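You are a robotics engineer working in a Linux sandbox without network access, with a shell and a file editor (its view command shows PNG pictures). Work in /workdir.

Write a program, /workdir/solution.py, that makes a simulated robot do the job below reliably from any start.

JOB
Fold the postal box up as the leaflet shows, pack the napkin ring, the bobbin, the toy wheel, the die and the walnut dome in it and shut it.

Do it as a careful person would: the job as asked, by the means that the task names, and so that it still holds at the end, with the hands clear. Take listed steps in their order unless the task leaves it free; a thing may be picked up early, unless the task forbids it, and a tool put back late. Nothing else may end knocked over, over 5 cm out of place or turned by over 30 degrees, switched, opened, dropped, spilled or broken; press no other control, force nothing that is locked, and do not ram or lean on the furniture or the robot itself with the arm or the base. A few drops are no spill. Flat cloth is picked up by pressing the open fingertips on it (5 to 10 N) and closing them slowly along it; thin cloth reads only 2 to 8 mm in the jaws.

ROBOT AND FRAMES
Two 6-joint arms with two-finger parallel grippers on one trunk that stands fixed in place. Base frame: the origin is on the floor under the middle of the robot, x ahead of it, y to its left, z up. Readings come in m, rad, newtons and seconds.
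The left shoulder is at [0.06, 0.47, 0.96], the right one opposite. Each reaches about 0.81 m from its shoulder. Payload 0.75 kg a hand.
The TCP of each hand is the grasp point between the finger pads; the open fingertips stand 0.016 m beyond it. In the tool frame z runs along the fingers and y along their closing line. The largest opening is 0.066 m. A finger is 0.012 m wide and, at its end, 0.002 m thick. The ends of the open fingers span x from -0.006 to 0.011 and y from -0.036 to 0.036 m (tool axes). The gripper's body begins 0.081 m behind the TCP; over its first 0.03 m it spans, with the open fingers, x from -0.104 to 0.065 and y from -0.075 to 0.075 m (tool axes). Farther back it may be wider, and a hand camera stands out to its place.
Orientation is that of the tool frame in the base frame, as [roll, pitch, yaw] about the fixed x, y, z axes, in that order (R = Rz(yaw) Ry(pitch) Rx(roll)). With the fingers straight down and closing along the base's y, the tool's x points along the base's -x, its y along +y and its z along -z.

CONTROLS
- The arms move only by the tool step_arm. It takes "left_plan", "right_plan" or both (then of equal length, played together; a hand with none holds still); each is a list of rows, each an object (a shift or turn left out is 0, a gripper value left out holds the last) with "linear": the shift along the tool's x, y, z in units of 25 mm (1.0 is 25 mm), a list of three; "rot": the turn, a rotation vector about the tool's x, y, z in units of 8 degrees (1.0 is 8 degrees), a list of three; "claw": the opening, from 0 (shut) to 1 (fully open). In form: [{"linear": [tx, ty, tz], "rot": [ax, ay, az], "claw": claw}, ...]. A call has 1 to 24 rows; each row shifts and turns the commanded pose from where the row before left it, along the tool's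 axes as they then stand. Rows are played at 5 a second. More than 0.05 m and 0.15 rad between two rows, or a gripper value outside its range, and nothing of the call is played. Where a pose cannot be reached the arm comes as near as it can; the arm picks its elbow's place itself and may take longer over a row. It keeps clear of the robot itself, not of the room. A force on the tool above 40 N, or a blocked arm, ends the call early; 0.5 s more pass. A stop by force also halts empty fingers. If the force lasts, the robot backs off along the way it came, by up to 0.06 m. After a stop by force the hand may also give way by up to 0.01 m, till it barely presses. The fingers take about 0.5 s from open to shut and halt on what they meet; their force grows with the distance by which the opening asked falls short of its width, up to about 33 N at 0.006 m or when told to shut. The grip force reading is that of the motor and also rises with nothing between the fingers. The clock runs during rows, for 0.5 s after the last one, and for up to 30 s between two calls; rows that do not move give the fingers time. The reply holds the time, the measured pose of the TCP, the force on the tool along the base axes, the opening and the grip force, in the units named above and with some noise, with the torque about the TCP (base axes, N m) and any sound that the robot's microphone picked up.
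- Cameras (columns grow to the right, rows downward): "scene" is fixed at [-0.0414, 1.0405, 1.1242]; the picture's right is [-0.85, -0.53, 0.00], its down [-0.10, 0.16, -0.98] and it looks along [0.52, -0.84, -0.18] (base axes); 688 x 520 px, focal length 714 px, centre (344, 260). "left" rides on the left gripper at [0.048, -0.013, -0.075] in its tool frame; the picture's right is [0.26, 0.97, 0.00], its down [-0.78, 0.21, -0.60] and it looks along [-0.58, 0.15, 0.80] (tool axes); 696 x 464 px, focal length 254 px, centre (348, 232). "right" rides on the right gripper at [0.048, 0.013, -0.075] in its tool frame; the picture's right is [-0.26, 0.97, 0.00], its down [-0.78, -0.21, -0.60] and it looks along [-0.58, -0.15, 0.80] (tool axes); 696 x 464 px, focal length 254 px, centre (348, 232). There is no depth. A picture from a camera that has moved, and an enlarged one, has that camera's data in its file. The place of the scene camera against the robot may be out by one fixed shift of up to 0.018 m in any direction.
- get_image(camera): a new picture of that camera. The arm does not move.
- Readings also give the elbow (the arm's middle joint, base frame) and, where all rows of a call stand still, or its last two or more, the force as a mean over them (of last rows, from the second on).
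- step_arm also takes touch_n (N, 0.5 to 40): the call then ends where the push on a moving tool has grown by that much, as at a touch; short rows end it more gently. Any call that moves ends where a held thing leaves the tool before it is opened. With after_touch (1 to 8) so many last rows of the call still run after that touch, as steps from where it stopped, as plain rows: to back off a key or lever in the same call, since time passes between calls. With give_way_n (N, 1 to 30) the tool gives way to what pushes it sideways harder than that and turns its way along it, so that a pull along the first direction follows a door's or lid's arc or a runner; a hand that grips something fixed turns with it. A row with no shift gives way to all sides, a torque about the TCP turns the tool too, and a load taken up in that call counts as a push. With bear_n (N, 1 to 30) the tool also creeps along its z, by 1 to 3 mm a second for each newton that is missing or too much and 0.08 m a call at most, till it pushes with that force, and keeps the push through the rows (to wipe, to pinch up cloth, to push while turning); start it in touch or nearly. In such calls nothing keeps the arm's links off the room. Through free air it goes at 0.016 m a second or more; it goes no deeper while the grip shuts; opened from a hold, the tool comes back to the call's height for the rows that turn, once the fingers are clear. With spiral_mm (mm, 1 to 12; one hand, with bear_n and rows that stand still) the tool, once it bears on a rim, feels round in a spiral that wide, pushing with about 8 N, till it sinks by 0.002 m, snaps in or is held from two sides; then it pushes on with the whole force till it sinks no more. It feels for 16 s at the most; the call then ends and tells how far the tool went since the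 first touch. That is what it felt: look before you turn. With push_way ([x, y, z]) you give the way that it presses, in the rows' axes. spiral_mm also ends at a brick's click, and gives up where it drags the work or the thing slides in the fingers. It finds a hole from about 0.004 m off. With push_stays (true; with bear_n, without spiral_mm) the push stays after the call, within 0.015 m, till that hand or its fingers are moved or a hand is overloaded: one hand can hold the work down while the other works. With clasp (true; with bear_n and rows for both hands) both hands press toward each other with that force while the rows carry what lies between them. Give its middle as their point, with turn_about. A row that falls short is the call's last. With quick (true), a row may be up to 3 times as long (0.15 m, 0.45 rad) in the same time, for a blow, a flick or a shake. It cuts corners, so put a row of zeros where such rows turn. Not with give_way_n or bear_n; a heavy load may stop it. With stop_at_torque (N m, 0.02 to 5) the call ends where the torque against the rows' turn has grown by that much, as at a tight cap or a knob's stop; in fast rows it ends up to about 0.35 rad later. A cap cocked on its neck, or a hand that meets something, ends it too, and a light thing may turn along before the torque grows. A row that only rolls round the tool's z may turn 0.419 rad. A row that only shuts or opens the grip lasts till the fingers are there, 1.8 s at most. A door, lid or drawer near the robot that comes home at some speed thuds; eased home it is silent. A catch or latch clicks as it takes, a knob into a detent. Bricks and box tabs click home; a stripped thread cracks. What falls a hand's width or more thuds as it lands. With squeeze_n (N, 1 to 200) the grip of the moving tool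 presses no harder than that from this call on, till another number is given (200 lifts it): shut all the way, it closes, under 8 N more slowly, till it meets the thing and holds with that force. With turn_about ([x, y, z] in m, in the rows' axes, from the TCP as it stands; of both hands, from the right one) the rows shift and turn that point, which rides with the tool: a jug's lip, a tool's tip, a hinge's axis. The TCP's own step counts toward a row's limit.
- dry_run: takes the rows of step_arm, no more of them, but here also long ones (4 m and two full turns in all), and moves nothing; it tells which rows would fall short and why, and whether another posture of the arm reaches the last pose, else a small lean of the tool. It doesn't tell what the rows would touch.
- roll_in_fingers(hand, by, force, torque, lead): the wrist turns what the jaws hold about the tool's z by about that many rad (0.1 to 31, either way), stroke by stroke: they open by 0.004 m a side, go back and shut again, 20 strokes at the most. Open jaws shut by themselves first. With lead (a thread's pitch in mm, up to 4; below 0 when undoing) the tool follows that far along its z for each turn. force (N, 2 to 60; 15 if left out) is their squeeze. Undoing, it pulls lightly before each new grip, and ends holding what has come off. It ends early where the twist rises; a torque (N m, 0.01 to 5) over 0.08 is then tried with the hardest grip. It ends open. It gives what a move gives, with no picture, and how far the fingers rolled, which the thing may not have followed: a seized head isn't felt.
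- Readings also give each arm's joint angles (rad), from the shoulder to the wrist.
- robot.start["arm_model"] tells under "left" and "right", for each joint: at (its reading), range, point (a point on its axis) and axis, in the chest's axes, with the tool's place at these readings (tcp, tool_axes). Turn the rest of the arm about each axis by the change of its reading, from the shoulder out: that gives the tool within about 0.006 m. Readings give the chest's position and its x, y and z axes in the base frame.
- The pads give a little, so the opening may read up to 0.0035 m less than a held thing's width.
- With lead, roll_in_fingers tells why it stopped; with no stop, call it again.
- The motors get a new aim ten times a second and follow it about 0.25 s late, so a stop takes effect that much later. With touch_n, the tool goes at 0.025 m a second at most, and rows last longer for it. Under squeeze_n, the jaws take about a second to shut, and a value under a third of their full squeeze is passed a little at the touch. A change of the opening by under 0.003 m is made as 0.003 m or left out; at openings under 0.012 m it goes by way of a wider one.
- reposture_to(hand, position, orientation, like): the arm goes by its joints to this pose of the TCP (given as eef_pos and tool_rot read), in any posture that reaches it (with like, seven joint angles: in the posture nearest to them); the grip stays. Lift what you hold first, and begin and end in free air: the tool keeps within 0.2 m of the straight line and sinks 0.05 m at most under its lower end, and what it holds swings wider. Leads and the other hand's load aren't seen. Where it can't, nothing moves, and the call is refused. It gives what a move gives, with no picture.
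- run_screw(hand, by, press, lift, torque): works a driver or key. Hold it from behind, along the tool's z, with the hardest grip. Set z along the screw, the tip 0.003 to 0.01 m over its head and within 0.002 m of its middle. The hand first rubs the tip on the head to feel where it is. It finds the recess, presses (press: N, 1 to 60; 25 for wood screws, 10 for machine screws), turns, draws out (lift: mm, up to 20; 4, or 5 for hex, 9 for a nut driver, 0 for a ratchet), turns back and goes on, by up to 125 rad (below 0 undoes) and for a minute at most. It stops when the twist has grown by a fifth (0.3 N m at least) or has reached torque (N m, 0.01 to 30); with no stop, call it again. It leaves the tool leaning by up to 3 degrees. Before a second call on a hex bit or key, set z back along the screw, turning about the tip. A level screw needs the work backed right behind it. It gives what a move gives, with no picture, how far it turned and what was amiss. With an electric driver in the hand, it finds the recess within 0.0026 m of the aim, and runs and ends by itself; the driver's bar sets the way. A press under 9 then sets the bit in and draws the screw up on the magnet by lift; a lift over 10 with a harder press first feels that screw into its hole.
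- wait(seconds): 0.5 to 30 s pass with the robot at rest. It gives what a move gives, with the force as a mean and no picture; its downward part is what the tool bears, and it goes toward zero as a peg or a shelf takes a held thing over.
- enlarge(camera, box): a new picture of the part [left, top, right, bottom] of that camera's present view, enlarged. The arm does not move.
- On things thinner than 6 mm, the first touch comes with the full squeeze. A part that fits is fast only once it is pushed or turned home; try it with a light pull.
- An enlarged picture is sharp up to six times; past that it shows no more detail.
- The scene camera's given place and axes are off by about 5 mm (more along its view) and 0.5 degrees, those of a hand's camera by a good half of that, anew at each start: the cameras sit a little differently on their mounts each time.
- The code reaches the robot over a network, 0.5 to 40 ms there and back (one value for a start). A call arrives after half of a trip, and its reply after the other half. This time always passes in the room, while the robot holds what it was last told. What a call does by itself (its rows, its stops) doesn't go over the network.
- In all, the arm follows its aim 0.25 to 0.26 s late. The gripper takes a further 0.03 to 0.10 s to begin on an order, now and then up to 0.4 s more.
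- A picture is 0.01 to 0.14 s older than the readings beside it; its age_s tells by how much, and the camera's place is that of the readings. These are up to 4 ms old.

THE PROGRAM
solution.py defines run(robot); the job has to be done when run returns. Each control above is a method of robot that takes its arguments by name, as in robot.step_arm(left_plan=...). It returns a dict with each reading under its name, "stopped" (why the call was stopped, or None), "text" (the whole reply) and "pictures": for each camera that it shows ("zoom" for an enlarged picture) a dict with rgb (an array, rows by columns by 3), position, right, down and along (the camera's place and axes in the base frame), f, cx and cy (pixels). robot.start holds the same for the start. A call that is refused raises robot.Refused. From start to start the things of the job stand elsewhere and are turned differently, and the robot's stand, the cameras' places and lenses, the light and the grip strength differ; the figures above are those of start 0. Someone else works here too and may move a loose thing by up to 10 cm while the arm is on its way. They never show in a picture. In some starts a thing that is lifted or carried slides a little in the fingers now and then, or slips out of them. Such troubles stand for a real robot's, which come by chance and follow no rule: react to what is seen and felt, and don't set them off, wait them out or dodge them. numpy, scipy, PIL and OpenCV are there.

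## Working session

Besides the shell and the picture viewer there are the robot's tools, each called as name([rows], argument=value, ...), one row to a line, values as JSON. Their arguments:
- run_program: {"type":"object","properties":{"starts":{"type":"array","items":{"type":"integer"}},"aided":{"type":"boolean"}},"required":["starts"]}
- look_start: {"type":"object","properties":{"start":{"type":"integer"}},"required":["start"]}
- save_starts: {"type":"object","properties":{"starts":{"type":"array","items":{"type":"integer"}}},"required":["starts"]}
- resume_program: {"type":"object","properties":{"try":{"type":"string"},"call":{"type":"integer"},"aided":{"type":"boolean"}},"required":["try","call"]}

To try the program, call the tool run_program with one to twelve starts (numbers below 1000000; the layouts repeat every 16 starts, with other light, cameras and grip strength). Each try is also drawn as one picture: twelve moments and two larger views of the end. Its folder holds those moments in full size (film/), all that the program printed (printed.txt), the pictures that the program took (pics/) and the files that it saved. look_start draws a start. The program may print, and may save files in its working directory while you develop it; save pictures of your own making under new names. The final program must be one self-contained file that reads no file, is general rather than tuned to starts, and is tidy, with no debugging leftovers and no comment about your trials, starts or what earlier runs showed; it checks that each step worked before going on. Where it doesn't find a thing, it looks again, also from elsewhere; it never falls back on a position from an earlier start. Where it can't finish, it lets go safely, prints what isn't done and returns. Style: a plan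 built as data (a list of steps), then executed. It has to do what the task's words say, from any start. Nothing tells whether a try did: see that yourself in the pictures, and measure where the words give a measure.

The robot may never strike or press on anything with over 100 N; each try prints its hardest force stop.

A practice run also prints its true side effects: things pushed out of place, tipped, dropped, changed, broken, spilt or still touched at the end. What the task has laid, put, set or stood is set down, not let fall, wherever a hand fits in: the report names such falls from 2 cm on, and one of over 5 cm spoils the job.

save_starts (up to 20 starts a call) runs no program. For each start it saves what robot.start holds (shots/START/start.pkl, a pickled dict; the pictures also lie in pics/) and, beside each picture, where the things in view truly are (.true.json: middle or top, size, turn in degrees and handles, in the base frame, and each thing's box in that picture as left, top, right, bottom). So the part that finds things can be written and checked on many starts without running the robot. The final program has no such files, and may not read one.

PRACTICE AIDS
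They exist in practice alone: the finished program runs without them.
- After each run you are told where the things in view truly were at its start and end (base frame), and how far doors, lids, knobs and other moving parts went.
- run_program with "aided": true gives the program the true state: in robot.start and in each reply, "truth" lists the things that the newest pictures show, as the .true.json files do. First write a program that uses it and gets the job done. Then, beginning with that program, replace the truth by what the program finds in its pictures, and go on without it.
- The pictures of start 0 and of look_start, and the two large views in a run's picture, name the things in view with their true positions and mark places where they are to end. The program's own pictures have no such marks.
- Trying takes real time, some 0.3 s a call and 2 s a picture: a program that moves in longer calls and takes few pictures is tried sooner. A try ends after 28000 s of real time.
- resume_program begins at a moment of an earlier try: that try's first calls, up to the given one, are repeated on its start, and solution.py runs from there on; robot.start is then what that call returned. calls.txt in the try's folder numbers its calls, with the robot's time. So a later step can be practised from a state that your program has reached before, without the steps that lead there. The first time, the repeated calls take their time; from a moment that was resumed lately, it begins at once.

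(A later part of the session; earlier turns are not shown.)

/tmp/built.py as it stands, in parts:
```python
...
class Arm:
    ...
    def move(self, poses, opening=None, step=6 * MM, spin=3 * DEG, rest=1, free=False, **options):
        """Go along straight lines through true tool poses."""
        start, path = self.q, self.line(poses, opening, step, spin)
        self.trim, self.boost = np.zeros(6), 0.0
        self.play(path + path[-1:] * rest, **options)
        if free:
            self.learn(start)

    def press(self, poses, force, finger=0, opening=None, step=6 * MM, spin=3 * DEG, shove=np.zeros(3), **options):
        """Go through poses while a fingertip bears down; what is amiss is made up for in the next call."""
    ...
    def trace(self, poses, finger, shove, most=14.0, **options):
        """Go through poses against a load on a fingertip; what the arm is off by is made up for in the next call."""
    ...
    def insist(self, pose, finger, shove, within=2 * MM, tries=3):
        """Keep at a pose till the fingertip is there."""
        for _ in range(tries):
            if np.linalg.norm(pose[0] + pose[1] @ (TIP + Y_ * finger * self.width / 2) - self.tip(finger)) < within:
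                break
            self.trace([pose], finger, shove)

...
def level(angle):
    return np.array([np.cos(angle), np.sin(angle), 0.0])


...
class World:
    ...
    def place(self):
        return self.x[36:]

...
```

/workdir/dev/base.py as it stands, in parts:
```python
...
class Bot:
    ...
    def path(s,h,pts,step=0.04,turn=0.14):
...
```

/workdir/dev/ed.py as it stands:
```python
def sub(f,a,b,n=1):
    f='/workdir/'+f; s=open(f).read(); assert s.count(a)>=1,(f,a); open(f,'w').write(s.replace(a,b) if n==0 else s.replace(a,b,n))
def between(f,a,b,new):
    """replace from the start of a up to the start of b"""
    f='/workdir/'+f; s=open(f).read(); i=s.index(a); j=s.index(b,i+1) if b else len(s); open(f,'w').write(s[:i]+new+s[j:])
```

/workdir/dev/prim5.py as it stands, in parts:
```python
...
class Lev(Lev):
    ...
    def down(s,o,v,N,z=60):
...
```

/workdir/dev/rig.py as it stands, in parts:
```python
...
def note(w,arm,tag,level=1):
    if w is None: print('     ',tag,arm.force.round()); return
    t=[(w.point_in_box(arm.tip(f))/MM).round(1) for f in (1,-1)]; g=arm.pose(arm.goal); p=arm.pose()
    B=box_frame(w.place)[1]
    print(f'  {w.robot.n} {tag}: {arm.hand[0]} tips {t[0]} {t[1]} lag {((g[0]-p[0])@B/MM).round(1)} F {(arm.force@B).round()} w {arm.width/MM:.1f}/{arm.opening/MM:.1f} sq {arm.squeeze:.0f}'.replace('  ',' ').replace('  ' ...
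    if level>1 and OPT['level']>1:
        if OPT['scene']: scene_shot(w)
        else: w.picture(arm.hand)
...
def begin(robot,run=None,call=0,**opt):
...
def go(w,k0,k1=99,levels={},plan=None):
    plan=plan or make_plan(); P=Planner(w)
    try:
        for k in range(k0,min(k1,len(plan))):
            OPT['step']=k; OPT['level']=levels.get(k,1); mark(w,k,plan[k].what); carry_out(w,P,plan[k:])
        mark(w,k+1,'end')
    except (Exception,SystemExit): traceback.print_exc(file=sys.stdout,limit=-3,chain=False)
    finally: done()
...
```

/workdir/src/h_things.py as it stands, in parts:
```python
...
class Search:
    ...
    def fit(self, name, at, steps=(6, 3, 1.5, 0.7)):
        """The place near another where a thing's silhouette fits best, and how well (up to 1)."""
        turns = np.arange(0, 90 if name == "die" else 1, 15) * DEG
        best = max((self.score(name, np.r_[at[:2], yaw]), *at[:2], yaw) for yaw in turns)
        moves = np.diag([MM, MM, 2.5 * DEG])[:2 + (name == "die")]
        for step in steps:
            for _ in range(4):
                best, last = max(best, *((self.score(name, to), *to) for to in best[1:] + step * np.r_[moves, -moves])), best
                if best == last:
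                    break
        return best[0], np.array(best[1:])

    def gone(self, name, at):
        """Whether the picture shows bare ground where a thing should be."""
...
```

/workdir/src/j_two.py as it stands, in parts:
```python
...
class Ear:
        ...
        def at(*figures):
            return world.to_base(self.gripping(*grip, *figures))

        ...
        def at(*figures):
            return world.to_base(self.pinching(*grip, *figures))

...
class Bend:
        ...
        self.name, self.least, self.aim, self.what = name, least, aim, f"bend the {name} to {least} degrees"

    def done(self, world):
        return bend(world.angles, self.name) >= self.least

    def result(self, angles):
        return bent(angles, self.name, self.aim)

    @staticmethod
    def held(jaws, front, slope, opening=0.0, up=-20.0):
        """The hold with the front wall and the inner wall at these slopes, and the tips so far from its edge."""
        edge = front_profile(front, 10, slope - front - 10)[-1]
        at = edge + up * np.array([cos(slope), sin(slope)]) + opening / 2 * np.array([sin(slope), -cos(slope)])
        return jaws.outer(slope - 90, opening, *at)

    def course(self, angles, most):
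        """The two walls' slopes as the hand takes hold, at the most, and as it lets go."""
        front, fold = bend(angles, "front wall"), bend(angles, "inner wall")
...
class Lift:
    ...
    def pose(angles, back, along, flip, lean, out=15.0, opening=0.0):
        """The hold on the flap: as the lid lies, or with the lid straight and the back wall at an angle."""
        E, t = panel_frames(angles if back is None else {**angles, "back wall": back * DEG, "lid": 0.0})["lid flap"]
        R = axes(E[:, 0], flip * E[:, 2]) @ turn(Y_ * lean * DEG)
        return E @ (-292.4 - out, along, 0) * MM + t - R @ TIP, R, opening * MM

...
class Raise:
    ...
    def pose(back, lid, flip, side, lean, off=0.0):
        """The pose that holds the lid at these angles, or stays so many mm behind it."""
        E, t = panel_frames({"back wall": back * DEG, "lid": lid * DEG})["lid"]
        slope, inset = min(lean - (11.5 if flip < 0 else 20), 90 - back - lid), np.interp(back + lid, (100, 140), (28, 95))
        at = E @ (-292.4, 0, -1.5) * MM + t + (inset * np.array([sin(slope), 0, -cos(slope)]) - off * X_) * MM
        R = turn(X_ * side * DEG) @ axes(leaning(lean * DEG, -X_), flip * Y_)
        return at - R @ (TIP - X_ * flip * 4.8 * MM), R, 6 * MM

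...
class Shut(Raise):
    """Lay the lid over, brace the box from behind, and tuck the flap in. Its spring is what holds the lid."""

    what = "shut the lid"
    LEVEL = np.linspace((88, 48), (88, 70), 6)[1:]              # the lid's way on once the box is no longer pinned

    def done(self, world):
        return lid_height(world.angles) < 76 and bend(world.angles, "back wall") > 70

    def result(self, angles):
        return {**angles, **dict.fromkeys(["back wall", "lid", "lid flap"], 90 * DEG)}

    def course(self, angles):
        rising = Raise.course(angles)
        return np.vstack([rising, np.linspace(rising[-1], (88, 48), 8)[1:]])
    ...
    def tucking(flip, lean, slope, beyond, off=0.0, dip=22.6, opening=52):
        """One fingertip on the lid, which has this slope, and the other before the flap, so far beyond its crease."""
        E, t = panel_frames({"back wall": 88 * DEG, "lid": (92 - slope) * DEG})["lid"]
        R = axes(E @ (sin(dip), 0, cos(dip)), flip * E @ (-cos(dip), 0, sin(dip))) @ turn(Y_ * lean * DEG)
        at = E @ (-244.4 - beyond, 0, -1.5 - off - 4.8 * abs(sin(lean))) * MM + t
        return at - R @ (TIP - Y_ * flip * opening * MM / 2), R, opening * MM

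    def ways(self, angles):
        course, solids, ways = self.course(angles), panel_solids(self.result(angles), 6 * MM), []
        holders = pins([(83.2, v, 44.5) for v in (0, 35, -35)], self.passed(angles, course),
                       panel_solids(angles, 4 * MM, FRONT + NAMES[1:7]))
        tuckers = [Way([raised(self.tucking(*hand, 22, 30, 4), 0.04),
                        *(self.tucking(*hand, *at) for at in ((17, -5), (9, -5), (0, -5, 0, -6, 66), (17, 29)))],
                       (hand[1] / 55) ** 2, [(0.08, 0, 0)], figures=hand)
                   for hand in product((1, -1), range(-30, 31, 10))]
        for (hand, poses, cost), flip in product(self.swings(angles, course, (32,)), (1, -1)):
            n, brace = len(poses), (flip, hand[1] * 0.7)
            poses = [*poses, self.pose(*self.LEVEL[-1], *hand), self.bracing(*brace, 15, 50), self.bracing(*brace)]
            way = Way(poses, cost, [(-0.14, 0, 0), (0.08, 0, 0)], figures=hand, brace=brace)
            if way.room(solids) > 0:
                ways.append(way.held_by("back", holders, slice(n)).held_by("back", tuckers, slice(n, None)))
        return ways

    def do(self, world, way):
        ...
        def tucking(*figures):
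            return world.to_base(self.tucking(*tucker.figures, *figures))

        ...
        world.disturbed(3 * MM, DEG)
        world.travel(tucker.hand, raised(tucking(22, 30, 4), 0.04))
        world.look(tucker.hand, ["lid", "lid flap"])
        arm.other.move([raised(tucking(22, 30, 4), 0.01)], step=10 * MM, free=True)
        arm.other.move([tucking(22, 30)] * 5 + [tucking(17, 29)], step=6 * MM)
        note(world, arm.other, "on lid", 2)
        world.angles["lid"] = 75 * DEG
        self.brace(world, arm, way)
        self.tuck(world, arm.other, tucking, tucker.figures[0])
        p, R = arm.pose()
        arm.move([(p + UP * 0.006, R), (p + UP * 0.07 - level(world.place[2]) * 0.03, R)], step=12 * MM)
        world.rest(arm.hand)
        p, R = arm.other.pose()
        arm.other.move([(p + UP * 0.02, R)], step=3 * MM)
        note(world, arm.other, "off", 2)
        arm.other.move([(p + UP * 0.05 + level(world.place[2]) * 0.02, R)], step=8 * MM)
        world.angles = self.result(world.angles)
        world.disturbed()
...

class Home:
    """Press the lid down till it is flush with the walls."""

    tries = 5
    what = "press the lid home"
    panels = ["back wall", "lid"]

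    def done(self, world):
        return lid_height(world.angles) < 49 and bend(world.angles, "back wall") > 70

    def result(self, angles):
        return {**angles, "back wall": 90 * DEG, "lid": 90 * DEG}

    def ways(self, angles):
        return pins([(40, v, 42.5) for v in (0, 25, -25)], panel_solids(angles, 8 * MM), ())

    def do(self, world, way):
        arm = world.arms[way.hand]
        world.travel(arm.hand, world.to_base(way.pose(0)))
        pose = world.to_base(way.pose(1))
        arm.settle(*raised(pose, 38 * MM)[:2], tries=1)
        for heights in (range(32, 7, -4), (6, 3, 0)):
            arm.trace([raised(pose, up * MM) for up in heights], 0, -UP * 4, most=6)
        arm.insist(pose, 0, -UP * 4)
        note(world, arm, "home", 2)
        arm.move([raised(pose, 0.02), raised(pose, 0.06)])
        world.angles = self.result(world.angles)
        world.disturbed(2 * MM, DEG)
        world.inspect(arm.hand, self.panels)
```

```bash
cd /workdir; cat src/m_run.py; cat dev/s.sh; cat dev/rig.py
```

```text
# ---------------------------------------------------------------- the job

def make_plan():
    plan = [Fold(f"{side} side", *angles) for side in ("right", "left") for angles in ((24, 30), (55, 68), (84, 89, True))]
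    plan += [Ear(f"{side} {end} ear") for end in ("front", "back") for side in ("right", "left")]
    plan += [Fold("inner wall", 16, 21), Bend("inner wall", 40, 54), Fold("inner wall", 74, 84, True)]
    plan += [Bend("front wall", 13, 21), Lock()]
    plan += [Fold(f"{side} lid wing", *angles) for side in ("right", "left") for angles in ((50, 68), (88, 94, True))]
    plan += [Fold("lid flap", 25, 54, True), Fold("lid flap", 50, 56, True)]
    return plan + [Lift(), Raise(), *map(Pack, ITEMS), Shut(), Home()]


def let_go(world):
    """After a mishap: set down what is carried, open the fingers and lift the hands clear, a pinning hand last."""
    for arm in sorted(world.arms.values(), key=lambda arm: abs(arm.width - 4 * MM) < MM):
        if arm.load:
            put_back(world, arm)
            continue
        p, R = arm.pose()
        if arm.tip()[2] > TABLE + 0.1 and world.gaps(arm.hand, p[None], R[None], arm.width)[0] > 0.01:
            continue
        back = unit(UP - R[:, 2])
        try:
            arm.opening = arm.width if arm.squeeze < 5 else arm.opening
            arm.move([(p + UP * 4 * MM, R)])
            arm.grip(min(OPEN, arm.width + 0.014 * (arm.squeeze > 2)), squeeze_n=200)
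            arm.move([(p + back * 0.03, R), (p + back * 0.05 + UP * 0.035, R)], step=12 * MM)
        except (Failed, world.robot.Refused):
            with suppress(Failed, world.robot.Refused):
                arm.grip(min(OPEN, arm.width + 0.014 * (arm.squeeze > 2)), squeeze_n=200)
                arm.swing(arm.q - [0, 0.2, 0, 0, 0, 0])


def take_stock(world, step):
    """Find out anew how the box and the things lie."""
    let_go(world)
    world.disturbed(15 * MM, 6 * DEG)
    near, far = sorted(HANDS, key=lambda hand: np.linalg.norm(world.arms[hand].tip()[:2] - world.place[:2]))
    world.rest(far)
    world.inspect(near, step.panels)
    if world.items:
        find_items(world, list(world.items))


def carry_out(world, planner, steps):
    """Do the first of these steps, and try again till the pictures show it done."""
    step, tries = steps[0], 0.0
    unsure = isinstance(step, Shut)                             # the lid has not been in view while packing
    while unsure or not step.done(world):
        if tries >= step.tries + unsure:
            raise Failed(f"could not {step.what}")
        way = None
        try:
            if unsure:
                take_stock(world, step)
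                unsure = False
                continue
            way = planner.prepare(steps)
            if way.role is None:
                world.rest(HANDS[way.hand == "left"])
            step.do(world, way, *[planner] * isinstance(step, Pack))
            tries += 1
        except Exception as trouble:
            print(f"Trying to {step.what}: {trouble}.")
            note_trouble(world, trouble)
            tries, unsure = tries + getattr(trouble, "weight", 1), True
            if way and not isinstance(trouble, Moved):
                planner.distrust(step, way)


def run(robot):
    world, plan = World(robot), make_plan()
    packing = [step for step in plan if isinstance(step, Pack)]
    try:
        survey(world)
        planner = Planner(world)
        while plan:
            carry_out(world, planner, plan)
            plan = [step for step in packing if step not in plan and not step.done(world)] + plan[1:]
        print("The box is folded, packed and shut.")
    except Exception as trouble:
        print(f"Giving up: {trouble}. Not done: {'; '.join(step.what for step in plan)}.")
        with suppress(Failed, robot.Refused):
            let_go(world)
    for hand in HANDS:
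        with suppress(Failed, robot.Refused):
            world.rest(hand)
#!/bin/bash
# s.sh run call k1 [levels] [opts]
cat > /workdir/solution.py <<F
import sys; sys.path.insert(0,'/workdir/dev')
from rig import *
def run(robot):
    w,k=begin(robot,'$1',$2,${5:-maxfails=1}); go(w,k,$3,levels={$4})
F
from lib import *
import lib, traceback
from stand import room_from_truth
class Counted:
    """counts the robot's calls so that a try can be resumed at a mark"""
    def __init__(s,robot,n=0): s.r=robot; s.n=n; s.start=robot.start; s.Refused=robot.Refused; s.truth={}; s.clock=0
    def __getattr__(s,k):
        if k.startswith('_'): raise AttributeError(k)
        def call(**o):
            s.n+=1; r=getattr(s.r,k)(**o); s.clock=r.get('clock',s.clock)
            if r.get('pictures'): s.truth={t['name']:t for t in r.get('truth',[])}; TRUE.update(s.truth)
            for l in r['text'].split('\n'):
                if re.search('(?i)sound|microphone|click|thud|crack',l): print('   SOUND',s.n,l[:100])
            if k=='step_arm' and 'w' in OPT:
                h='left' if 'left_plan' in o else 'right'; a=OPT['w'].arms[h]
                LOG.append(dict(n=s.n,h=h,aim=inverse(h,*a.command),goal=a.goal.copy(),sense=a.sense.copy(),bias=a.bias.copy(),trim=a.trim.copy(),boost=a.boost,rows=len(o[h+'_plan']),r={k:v for k,v in r.items() if k.startswith(h) or k in('stopped','clock')},by=sys._getframe(3).f_code.co_name))
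            for key in r:
                if 'out of reach' in key: print('   CLIP',s.n,r[key][:100])
            if r.get('stopped'): print('   STOP',s.n,r['stopped'][:120])
            return r
        return call
LOG=[]; LAST={}; SHOTS=[]; TRUE={}; OPT=dict(level=1,sync=True,scene=False)
def tell(w):
    d={k[11:]:round(t['now']) for k,t in w.robot.truth.items() if 'now' in t}
    for k,t in w.robot.truth.items():
        if k=='postal box': d['box']=(*t['centre'][:2],(t['yaw']-90)%360,t['tilt'])
        if k in ITEMS: d[k]=(*t['centre'],t['tilt'])
    def differs(a,b): return a!=b if np.isscalar(a) or np.isscalar(b) else (np.abs(np.subtract(a,b))>([.0025,.0025,1.5 if a[2]>1 else .002,1.5])).any()
    ch={k:v for k,v in d.items() if differs(LAST.get(k,0),v)}; LAST.update(ch)
    if ch: print('   T',w.robot.n,str(ch).replace("'",''))
_picture=World.picture
def picture(w,hand):
    pic=_picture(w,hand); n=w.robot.n
    cv2.imwrite(f'p{n:04d}.png',pic['rgb'][...,::-1])
    if hand=='scene': tell(w); return pic
    a=w.arms[hand]
    SHOTS.append(dict(n=n,hand=hand,pic={k:v for k,v in pic.items() if k!='rgb'},cam=w.camera(hand),x=w.x.copy(),P=w.P.copy(),angles=dict(w.angles),q=a.q.copy(),width=a.width,mount=a.mount,travel=a.travel,truth=dict(TRUE),shown=list(w.robot.truth),tag=sys._getframe(1).f_code.co_name,step=OPT.get('step'),items=pickle.loads(pickle.dumps((w.items,w.packed)))))
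    tell(w); return pic
World.picture=picture
def true_angles(w): return {**w.angles,**{k[11:]:t['now']*DEG for k,t in TRUE.items() if 'now' in t and k[11:] in PANELS}}
def true_place(): t=TRUE['postal box']; return np.r_[t['centre'][:2],wrap((t['yaw']-90)*DEG)]
def scene_shot(w):
    pic=OPT['scenepic']; c,R=stated_camera(pic); t,B=box_frame(w.place)
    px,d=project(pic,c,R,t+B@(-.04,0,.06)); h=pic['f']*.17/d
    box=[int(max(0,px[0]-h*1.3)),int(max(0,px[1]-h)),int(min(688,px[0]+h*1.3)),int(min(520,px[1]+h))]
    z=w.robot.enlarge(camera='scene',box=box)['pictures']['zoom']; cv2.imwrite(f's{w.robot.n:04d}.png',z['rgb'][...,::-1]); tell(w)
def note(w,arm,tag,level=1):
    if w is None: print('     ',tag,arm.force.round()); return
    t=[(w.point_in_box(arm.tip(f))/MM).round(1) for f in (1,-1)]; g=arm.pose(arm.goal); p=arm.pose()
    B=box_frame(w.place)[1]
    print(f'  {w.robot.n} {tag}: {arm.hand[0]} tips {t[0]} {t[1]} lag {((g[0]-p[0])@B/MM).round(1)} F {(arm.force@B).round()} w {arm.width/MM:.1f}/{arm.opening/MM:.1f} sq {arm.squeeze:.0f}'.replace('  ',' ').replace('  ',' '))
    if level>1 and OPT['level']>1:
        if OPT['scene']: scene_shot(w)
        else: w.picture(arm.hand)
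def report(w,route):
    B=w.table[1]; f=lambda pl:f'{(pl[:2]@B[:2,:2]*[1,-1]).round(3)} {pl[2]/DEG:.0f}'
    pl,ways,ch,_,c=route[0]; way=ways[ch[0]]; way.hand=HANDS[ch[1]]
    print(f'  route from {f(w.place)} ->',f(pl) if (pl!=w.place).any() else 'here',way.hand,f'cost {way.cost:.2f} score {1.3-c**(1/3):.2f}',{k:v for k,v in way.__dict__.items() if k in('most','flip','tilt','grip','top','figures')},(way.jaws.flip,way.jaws.lean) if hasattr(way,'jaws') else '')
def seen(w,hand,fit,free):
    if SHOTS: SHOTS[-1]['free']=list(free)
    if fit is None: print(f'  {w.robot.n} look: no fit'); return
    ta=true_angles(w); x=w.x+fit['gain']@fit['x'][:6]; e=x[36:]-true_place() if TRUE else np.zeros(3)
    print(f"  {w.robot.n} look {hand[0]} n {fit['count']} good {fit['good']:.2f}{'' if fit['sound'] else ' UNSOUND'} dx {(fit['x'][:3]/MM).round(1)} err {(e[:2]/MM).round(1)} {wrap(e[2])/DEG:.1f}",{k:(round(fit['angles'][k]/DEG),round(ta[k]/DEG) if 'postal box '+k in w.robot.truth else None) for k in free} or '')
def measure(w,hand,free,doubt,searches):
    view=View(w.picture(hand)); print(f'  doubt {doubt:.1f}',end=''); return w.match(hand,view,free,searches=searches)
def note_room(found,angle,before,behind,ends,score,at,heading): print(f'  room angle {angle/DEG:.1f} before {before:.3f} behind {behind:.3f} ends {np.round(ends,2)} leaflet {score:.2f} {at.round(3)} {heading/DEG:.0f}')
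def item_error(w,name,at): return ((at[:2]-TRUE[name]['centre'][:2]-(w.place-true_place())[:2])/MM).round(1) if name in TRUE else ''
def note_items(w,fits): print('  items',' '.join(f'{k[:3]} {c:.1f} {s:.2f} {item_error(w,k,at)}' for k,(c,s,at) in fits.items()))
def note_spot(w,name,score,at,costs):
    if SHOTS: SHOTS[-1]['name']=name
    print(f'  {w.robot.n} spot {name} {score:.2f} moved {((at-w.items[name])[:2]/MM).round(1)} err {item_error(w,name,at)}',{k[:3]:round(float(v),1) for k,v in costs.items()})
def note_packed(w,gone):
    print(f'  {w.robot.n} packed', list(w.packed), 'GONE' if gone else '', list(gone))
lib.note_packed=note_packed
_stock=take_stock
def counted_stock(w,step):
    OPT['fails']=OPT.get('fails',0)+1
    if OPT['fails']>OPT.get('maxfails',2): raise SystemExit
    _stock(w,step)
def note_trouble(w,e):
    if not isinstance(e,(Failed,w.robot.Refused)): print('BUG'); traceback.print_exc(file=sys.stdout,limit=-3,chain=False)
lib.note_trouble=note_trouble; lib.take_stock=counted_stock; lib.note_room=note_room; lib.note_items=note_items; lib.note_spot=note_spot
lib.note=note; lib.report=report; lib.seen=seen; lib.measure=measure
def state(w,k):
    d={k:v for k,v in w.__dict__.items() if k not in('robot','arms')}
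    return pickle.dumps((d,{h:{k:v for k,v in a.__dict__.items() if k not in('robot','errors','view','other')} for h,a in w.arms.items()},LAST,TRUE,k))
def mark(w,k,extra=''):
    open(f'mark{w.robot.n}.pkl','wb').write(state(w,k)); print('MARK',w.robot.n,f'{w.robot.clock:.0f}s {time.time()-OPT["t0"]:.0f}s  [{k}]',extra); done()
def begin(robot,run=None,call=0,**opt):
    sys.stdout=open('out.txt','w',buffering=1); OPT.update(opt,t0=time.time())
    w=World(Counted(robot,call)); k=0; OPT['w']=w
    if run:
        d,arms,last,true,k=pickle.load(open(glob.glob(f'/workdir/runs/{run}*/mark{call}.pkl')[0],'rb'))
        w.x[:]=d.pop('x'); w.__dict__.update(d); LAST.update(last); TRUE.update(true)
        for h,a in w.arms.items():
            a.__dict__.update(arms[h])
            if 'doubt' not in arms[h]: a.bias=np.zeros(6); a.doubt[:6,:6]*=2
        pics=pickle.load(open(glob.glob(f'/workdir/runs/{run}*/pics.pkl')[0],'rb')); w.close=w.close or closer(w)
    else: pics=robot.start['pictures']; TRUE.update({t['name']:t for t in robot.start.get('truth',[])})
    pickle.dump(pics,open('pics.pkl','wb')); OPT['scenepic']=pics['scene']
    for h,a in w.arms.items(): a.view=View(pics[h]); a.view.hidden=grown(finger_mask(a.view,a,OPEN),12)
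    return w,k
def truth_survey(w):
    pics=w.robot.start['pictures']
    for h,a in w.arms.items(): a.mount,g=fit_mount(pics[h],h,a.width); print(h,g)
    room_from_truth(w,TRUE); w.disturbed(.005,.02); w.rest('left'); w.inspect('right'); w.rest('right'); w.inspect('left')
def go(w,k0,k1=99,levels={},plan=None):
    plan=plan or make_plan(); P=Planner(w)
    try:
        for k in range(k0,min(k1,len(plan))):
            OPT['step']=k; OPT['level']=levels.get(k,1); mark(w,k,plan[k].what); carry_out(w,P,plan[k:])
        mark(w,k+1,'end')
    except (Exception,SystemExit): traceback.print_exc(file=sys.stdout,limit=-3,chain=False)
    finally: done()
def whole(robot,k1=99,levels={},**opt):
    w,k=begin(robot,**opt)
    try: survey(w)
    except Exception: traceback.print_exc(file=sys.stdout); return done()
    go(w,0,k1,levels)
    for h in HANDS:
        with suppress(Failed): w.rest(h)
def done(): pickle.dump(SHOTS,open('shots.pkl','wb')); pickle.dump(LOG,open('log.pkl','wb'))
```

```bash
cd /workdir; cp -r src /tmp/src_117; cat > /tmp/e1.py <<'E'
import sys; sys.path.insert(0,'/workdir/dev')
from ed import *
f='src/j_two.py'
sub(f,'''    LEVEL = np.linspace((88, 48), (88, 70), 6)[1:]              # the lid's way on once the box is no longer pinned
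''','''    LEVEL = np.linspace((88, 48), (88, 70), 6)[1:]              # the lid's way on once the box is no longer pinned
    ENTERED = 7                                                 # the lid's slope with the flap well behind the front wall
''')
sub(f,'''((17, -5), (9, -5), (0, -5, 0, -6, 66), (17, 29)))''','''((17, -5), (7, -5), (0, -5, 0, -6, 66), (17, 29)))''')
sub(f,'''        self.tuck(world, arm.other, tucking, tucker.figures[0])
''','''        for _ in range(4):
            if self.tuck(world, arm.other, tucking, tucker.figures[0]):
                break
            print("The flap has come down on the front wall: tucking it again.")
            arm.other.move([tucking(22, -5, 0, 10, 66), tucking(22, 30, 0, 10, 66), tucking(22, 30), tucking(17, 29)])
            note(world, arm.other, "on lid", 2)
''')
between(f,'''    @staticmethod
    def tuck(world''','''class Home:''','''    def tuck(self, world, arm, at, finger):
        """Push the flap back, lower it into the box, draw the finger out and press. Tells whether the lid went down."""
        back, low = -level(world.place[2]), self.ENTERED
        for beyond, force in (((24, 18, 13), 1), ((9, 5), 4), ((1, -2), 6), ((-5,), 7)):
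            arm.trace([at(17, b) for b in beyond], finger, back * force - UP * 1.5, most=9)
            note(world, arm, f"tuck {beyond[-1]}")
        arm.insist(at(17, -5), finger, back * 7 - UP * 1.5)
        note(world, arm, "tucked", 2)
        for slopes in ((15, 13, 11), (low + 2, low)):
            arm.trace([at(slope, -5, 0, min(slope + 14, 22.6)) for slope in slopes], finger, back * 7 - UP * 1.5, most=9)
        arm.insist(at(low, -5, 0, 21), finger, back * 7 - UP * 1.5)
        note(world, arm, "entered", 2)
        arm.trim = np.zeros(6)
        arm.trace([at(low, -5, 0, *jaws) for jaws in ((17.5, 55), (13, 60), (9, 66), (5, 66), (2, 66))], -finger, -UP * 2, most=4)
        note(world, arm, "clear", 2)
        for slopes in ((5, 3), (2, 1)):
            arm.trace([at(slope, -5, 0, slope - 6, 66) for slope in slopes], -finger, -UP * 5, most=6)
            note(world, arm, "lower")
            if arm.pose()[0][2] - arm.pose(arm.goal)[0][2] > 8 * MM:
                return False
        arm.insist(at(1, -5, 0, -5, 66), -finger, -UP * 5)
        note(world, arm, "home", 2)
        return True


''')
E
python /tmp/e1.py; sed -n '/def tuck(self/,/class Home/p' src/j_two.py | tail -8; grep -n "class Home" src/j_two.py
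cat > solution.py <<'F'
import sys; sys.path.insert(0,'/workdir/dev')
from rig import *
_t=Shut.tuck; N=[0]
def tuck(self,*a):
    N[0]+=1; self.ENTERED=11.5 if N[0]==1 else 7
    return _t(self,*a)
Shut.tuck=tuck
def run(robot):
    w,k=begin(robot,'117_start52',826,maxfails=3); go(w,k,30,levels={28:2})
F
```

```text
            if arm.pose()[0][2] - arm.pose(arm.goal)[0][2] > 8 * MM:
                return False
        arm.insist(at(1, -5, 0, -5, 66), -finger, -UP * 5)
        note(world, arm, "home", 2)
        return True


class Home:
634:class Home:
```

resume_program(try="117_start52", call=826, aided=true)

```text
start 52: the program ran to its end; ended at 1693 s after 82 calls; force stops 0; side effects: none; picture: runs/118_start52/film.png
truly, at the start (base frame, m): postal box middle [0.295, -0.21, 0.741], turned 130.0 degrees; napkin ring middle [0.428, 0.033, 0.754], turned -147.0 degrees; postal box inside top [0.294, -0.211, 0.743], turned 130.0 degrees; bobbin middle [0.492, 0.074, 0.756], turned -161.0 degrees; toy wheel middle [0.491, -0.021, 0.75], turned -155.0 degrees; die middle [0.563, -0.118, 0.755], turned -114.0 degrees; walnut dome middle [0.592, -0.06, 0.754], turned -144.0 degrees; leaflet middle [0.407, -0.428, 0.873], turned -133.0 degrees; postal box left side middle [0.361, -0.289, 0.741], turned to 0.0 degrees (shut 90.0, open 0.0); postal box left back ear middle [0.279, -0.358, 0.742], turned to 0.0 degrees (shut 90.0, open 0.0); postal box back wall middle [0.212, -0.28, 0.741], turned to -0.0 degrees (shut 90.0, open 0.0); postal box left front ear middle [0.446, -0.218, 0.741], turned to -0.0 degrees (shut 90.0, open 0.0); postal box front wall middle [0.378, -0.14, 0.741], turned to 0.0 degrees (shut 90.0, open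 0.0); postal box wall top middle [0.397, -0.124, 0.741], turned to 0.0 degrees (shut 90.0, open 0.0); postal box right side middle [0.228, -0.131, 0.741], turned to -0.0 degrees (shut 90.0, open 0.0); postal box right front ear middle [0.313, -0.06, 0.741], turned to -0.0 degrees (shut 90.0, open 0.0)
truly, at the end (base frame, m): postal box middle [0.415, -0.042, 0.741], turned 148.0 degrees; postal box inside top [0.414, -0.044, 0.743], turned 148.0 degrees; postal box right lid wing middle [0.349, -0.006, 0.766], turned to 95.2 degrees (shut 90.0, open 0.0); postal box right side middle [0.346, 0.002, 0.763], turned to 89.4 degrees (shut 90.0, open 0.0); postal box lid middle [0.412, -0.048, 0.782], turned to 94.2 degrees (shut 90.0, open 0.0); postal box back wall middle [0.368, -0.116, 0.763], turned to 87.3 degrees (shut 90.0, open 0.0); postal box wall top middle [0.46, 0.028, 0.785], turned to 80.6 degrees (shut 90.0, open 0.0); postal box inner wall middle [0.458, 0.025, 0.764], turned to 98.3 degrees (shut 90.0, open 0.0); postal box front wall middle [0.462, 0.031, 0.763], turned to 89.4 degrees (shut 90.0, open 0.0); postal box left side middle [0.484, -0.086, 0.763], turned to 89.4 degrees (shut 90.0, open 0.0); leaflet middle [0.407, -0.428, 0.873], turned -133.0 degrees
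truly, parts that move: postal box left side turns from 90 (shut) to 0 (open) degrees: 0 at the start, 0 to 151.2 on the way, 89.4 at the end; postal box left back ear turns from 90 (shut) to 0 (open) degrees: 0 at the start, -37.6 to 172 on the way, 90.1 at the end; postal box back wall turns from 90 (shut) to 0 (open) degrees: -0 at the start, -3.4 to 90.6 on the way, 87.3 at the end; postal box left front ear turns from 90 (shut) to 0 (open) degrees: -0 at the start, -37.1 to 172 on the way, 89.5 at the end; postal box front wall turns from 90 (shut) to 0 (open) degrees: 0 at the start, -2.1 to 91.1 on the way, 89.4 at the end; postal box wall top turns from 90 (shut) to 0 (open) degrees: 0 at the start, -0.4 to 82.2 on the way, 80.6 at the end; postal box right side turns from 90 (shut) to 0 (open) degrees: -0 at the start, -0 to 148.4 on the way, 89.4 at the end; postal box right front ear turns from 90 (shut) to 0 (open) degrees: -0 at the start, -27.8 to 170.6 on the way, 89.5 at the end
```

```bash
cd /workdir; cut -c1-170 runs/118_start52/out.txt | tr -s ' '
```

```text
MARK 826 0s 0s [28] shut the lid
 doubt 8.2 831 look r n 346 good 0.95 dx [-4. 2.8 0.2] err [4.9 4.3] 0.0 {'back wall': (26, 27), 'lid': (1, -1)}
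 route from [0.27 0.32] 59 -> here right cost 0.36 score 0.93 {'figures': (1, 28, 32)} 
 835 look l n 123 good 0.89 dx [ 3.9 -0. -0.1] err [3.4 1.6] -0.1 
 841 pin: l tips [85.6 1.2 44.4] [82.5 1.2 46.3] lag [-0.7 -1.1 1.6] F [-0. 9. 19.] w 3.6/4.0 sq 0
 844 swing [74. 9.]: r tips [-123.9 4.3 170.5] [-123.9 -1. 167.6] lag [ 1.3 -0.4 3.3] F [-3. 2. 0.] w 6.0/6.0 sq 0
 T 845 {lid: 6}
 846 swing [88. 48.]: r tips [-39.5 3.5 97.2] [-39.5 -1.6 94.5] lag [-0.1 0.2 -2.3] F [ 1. -1. 3.] w 5.8/6.0 sq 0
 T 847 {lid: 45, back wall: 91}
 849 level: r tips [-30.3 4. 69.6] [-30.3 -1.1 66.9] lag [ 0.2 -0.3 -0.7] F [-5. 1. 3.] w 5.8/6.0 sq 0
 T 850 {lid: 70, left back ear: 90}
 852 look l n 74 good 1.00 dx [-3. -0.2 0.1] err [3.1 3. ] -0.4 {'lid': (72, 70), 'lid flap': (56, 58)}
 854 on lid: l tips [99.5 -0.4 81.6] [47.2 -0.4 86.7] lag [1.2 0.4 0.7] F [-3. -8. 1.] w 52.6/52.0 sq 0
 T 855 {lid: 72}
 862 braced: r tips [-91.6 -0.1 29.3] [-138.4 9.7 1.8] lag [ 0.2 0.2 -1.5] F [-7. 0. 24.] w 55.2/56.0 sq 0
 T 863 {lid: 71}
 864 tuck 13: l tips [86.2 1.5 75.8] [33.8 1.4 80.7] lag [-0.8 -1.4 1.8] F [4. 9. 1.] w 52.6/52.0 sq 0
 865 tuck 5: l tips [73.6 1.5 75. ] [21.1 1.4 80.3] lag [ 4.2 -1.4 0.1] F [5. 9. 1.] w 52.8/52.0 sq 1
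 866 tuck -2: l tips [67.3 1. 72.9] [14.5 1.3 78.4] lag [ 3.9 -1.1 0.1] F [ 8. 9. -0.] w 53.0/52.0 sq 2
 867 tuck -5: l tips [66.4 0.5 72.4] [13.3 0.5 77.9] lag [ 2.1 -0.4 -0.3] F [9. 8. 2.] w 53.3/52.0 sq 2
 870 tucked: l tips [66.1 -0.2 72.2] [12.8 -0.2 77.5] lag [2.5 0.2 0. ] F [ 5. -3. 5.] w 53.5/52.0 sq 4
 T 871 {lid flap: 114, back wall: 85, lid: 78, left back ear: 89, right back ear: 89}
 876 entered: l tips [68.3 0.8 58.7] [15.7 0.9 67.6] lag [ 2.6 -0.8 -0.2] F [ 8. 10. 3.] w 53.3/52.0 sq 3
 T 877 {lid flap: 112, back wall: 86, lid: 82}
 878 clear: l tips [81.5 1.6 77.5] [16.6 1.3 67. ] lag [ 2.4 -1.4 0.4] F [4. 9. 1.] w 65.8/66.0 sq 0
 T 879 {lid flap: 86, box: (0.415, -0.041, 58.0, 0), napkin ring: (0.423, -0.096, 0.757, 0), bobbin: (0.412, -0.04, 0.759, 0), toy wheel: (0.366, -0.055, 0.753, 0), die
 880 lower: l tips [80.7 -2.4 72.1] [15.7 -1.7 66.2] lag [ 5.8 1.7 -14.6] F [-0. 4. 21.] w 65.3/66.0 sq 0
The flap has come down on the front wall: tucking it again.
 882 on lid: l tips [98.9 -0.4 80.5] [47.6 -0.6 85.5] lag [1.2 0.6 1.8] F [-3. -9. -1.] w 51.6/52.0 sq 0
 T 883 {lid flap: 66, lid: 77, walnut dome: (0.406, 0.004, 0.757, 0)}
 884 tuck 13: l tips [84.3 2. 74.7] [32.9 2.1 79.8] lag [ 0.6 -1.9 2.9] F [3. 9. 1.] w 51.6/52.0 sq 0
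 885 tuck 5: l tips [73.5 1.8 74.9] [21.7 1.9 80. ] lag [ 4. -1.8 0.3] F [6. 9. 1.] w 52.1/52.0 sq 1
 886 tuck -2: l tips [66.6 1.3 72.8] [14.6 1.2 78.1] lag [ 4.2 -1.2 0.2] F [ 8. 10. 1.] w 52.3/52.0 sq 2
 887 tuck -5: l tips [66.5 0.7 72.7] [14.2 0.6 78.1] lag [ 1.6 -0.6 -0.5] F [8. 6. 2.] w 52.6/52.0 sq 3
 887 tucked: l tips [66.5 0.7 72.7] [14.2 0.6 78.1] lag [ 1.6 -0.6 -0.5] F [8. 6. 2.] w 52.6/52.0 sq 3
 T 888 {lid flap: 113, back wall: 85, lid: 78, box: (0.415, -0.044, 57.0, 0), napkin ring: (0.422, -0.101, 0.757, 0), bobbin: (0.412, -0.044, 0.759, 0), toy wheel: (0.3
 892 entered: l tips [69.4 -0.5 46.2] [18.4 -0.3 59.2] lag [ 1.8 0.3 -0.2] F [ 3. -4. 3.] w 52.6/52.0 sq 3
 T 893 {back wall: 86, lid: 86}
 894 clear: l tips [84.6 2.2 62. ] [18.8 2. 56.3] lag [ 1.7 -2. 2.5] F [3. 9. 1.] w 66.0/66.0 sq 0
 T 895 {lid flap: 90, lid: 87}
 896 lower: l tips [86.7 2.2 54. ] [21.1 2.2 46.9] lag [ 0.3 -2.1 4.1] F [ 1. -1. 4.] w 66.0/66.0 sq 0
 897 lower: l tips [87. 2.7 50.5] [21.4 2.6 43.2] lag [ 0.2 -2.5 3.9] F [0. 2. 3.] w 66.0/66.0 sq 0
 900 home: l tips [87.7 1.8 49.6] [22.1 1.9 42.5] lag [-0.5 -1.7 4.8] F [2. 6. 1.] w 66.0/66.0 sq 0
 T 901 {back wall: 88, lid flap: 86, lid: 94, left back ear: 90, right back ear: 90}
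 904 off: l tips [86.9 2.9 65.7] [21.2 2.7 58.8] lag [ 1.5 -1.5 3.9] F [ 1. 1. -3.] w 66.0/66.0 sq 0
 T 905 {left lid wing: 96}
 T 908 {right lid wing: 95, back wall: 87}
 doubt 8.5 908 look l n 245 good 1.00 dx [-7.3 2.1 0.1] err [4.8 0.9] -0.4 {'back wall': (86, 87), 'lid': (93, 94)}
MARK 908 1693s 85s [29] press the lid home
MARK 908 1693s 85s [30] end
```

```bash
cd /workdir; for r in runs/117_*; do echo "== $(basename $r)"; grep -E "^MARK|Trying|STOP.*force|BUG|GONE|CLIP" $r/out.txt | awk '/^MARK/{m=$0; next} {if(m){sub(/^MARK [0-9]+ [0-9]+s [0-9]+s +/,"",m); printf "  %s\n", m; m=""} print "     " substr($0,1,150)}' | grep -v "hangs so far"; done
```

```text
== 117_start42
== 117_start43
== 117_start51
  [19] fold the lid flap to 25 degrees
        STOP 730 stopped in row 1 (right hand): the force on the tool passed its limit at 40 N (the readings are from after the stop); th
     Trying to fold the lid flap to 25 degrees: a move of the right arm was stopped in row 1 (right hand): the force on the tool passed its limit at 40 N (
        STOP 758 stopped in row 2 (right hand): the force on the tool passed its limit at 40 N (the readings are from after the stop); th
     Trying to fold the lid flap to 25 degrees: a move of the right arm was stopped in row 2 (right hand): the force on the tool passed its limit at 40 N (
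        STOP 778 stopped in row 1 (right hand): the force on the tool passed its limit at 40 N (the readings are from after the stop); th
     Trying to fold the lid flap to 25 degrees: a move of the right arm was stopped in row 1 (right hand): the force on the tool passed its limit at 40 N (
== 117_start52
  [24] pack the bobbin
     Trying to pack the bobbin: the bobbin was not where it had been seen.
  [28] shut the lid
== 117_start53
  [2] fold the right side to 84 degrees
        STOP 140 stopped in row 5 (right hand): the force on the tool passed its limit at 40 N (the readings are from after the stop); th
     Trying to fold the right side to 84 degrees: a move of the right arm was stopped in row 5 (right hand): the force on the tool passed its limit at 40 N
        STOP 159 stopped in row 7 (right hand): the force on the tool passed its limit at 40 N (the readings are from after the stop); th
     Trying to fold the right side to 84 degrees: a move of the right arm was stopped in row 7 (right hand): the force on the tool passed its limit at 40 N
        STOP 180 stopped in row 4 (right hand): the force on the tool passed its limit at 40 N (the readings are from after the stop); th
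     Trying to fold the right side to 84 degrees: a move of the right arm was stopped in row 4 (right hand): the force on the tool passed its limit at 40 N
        STOP 201 stopped in row 4 (right hand): the force on the tool passed its limit at 40 N (the readings are from after the stop); th
     Trying to fold the right side to 84 degrees: a move of the right arm was stopped in row 4 (right hand): the force on the tool passed its limit at 40 N
        STOP 223 stopped in row 4 (right hand): the force on the tool passed its limit at 40 N (the readings are from after the stop); th
     Trying to fold the right side to 84 degrees: a move of the right arm was stopped in row 4 (right hand): the force on the tool passed its limit at 40 N
== 117_start54
== 117_start57
== 117_start58
  [1] fold the right side to 55 degrees
        STOP 105 stopped in row 3 (right hand): the force on the tool passed its limit at 40 N (the readings are from after the stop); th
     Trying to fold the right side to 55 degrees: a move of the right arm was stopped in row 3 (right hand): the force on the tool passed its limit at 40 N
== 117_start59
  [0] fold the right side to 24 degrees
        STOP 85 stopped in row 1 (right hand): the force on the tool passed its limit at 40 N (the readings are from after the stop); th
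     Trying to fold the right side to 24 degrees: a move of the right arm was stopped in row 1 (right hand): the force on the tool passed its limit at 40 N
  [24] pack the bobbin
     Trying to pack the bobbin: the bobbin is not in the fingers.
== 117_start60
  [2] fold the right side to 84 degrees
        STOP 133 stopped in row 3 (right hand): the force on the tool passed its limit at 40 N (the readings are from after the stop); th
     Trying to fold the right side to 84 degrees: a move of the right arm was stopped in row 3 (right hand): the force on the tool passed its limit at 40 N
== 117_start61
== 117_start63
  [15] fold the right lid wing to 50 degrees
        STOP 648 stopped in row 1 (right hand): the force on the tool passed its limit at 40 N (the readings are from after the stop); th
     Trying to fold the right lid wing to 50 degrees: a move of the right arm was stopped in row 1 (right hand): the force on the tool passed its limit at 
  [28] shut the lid
```

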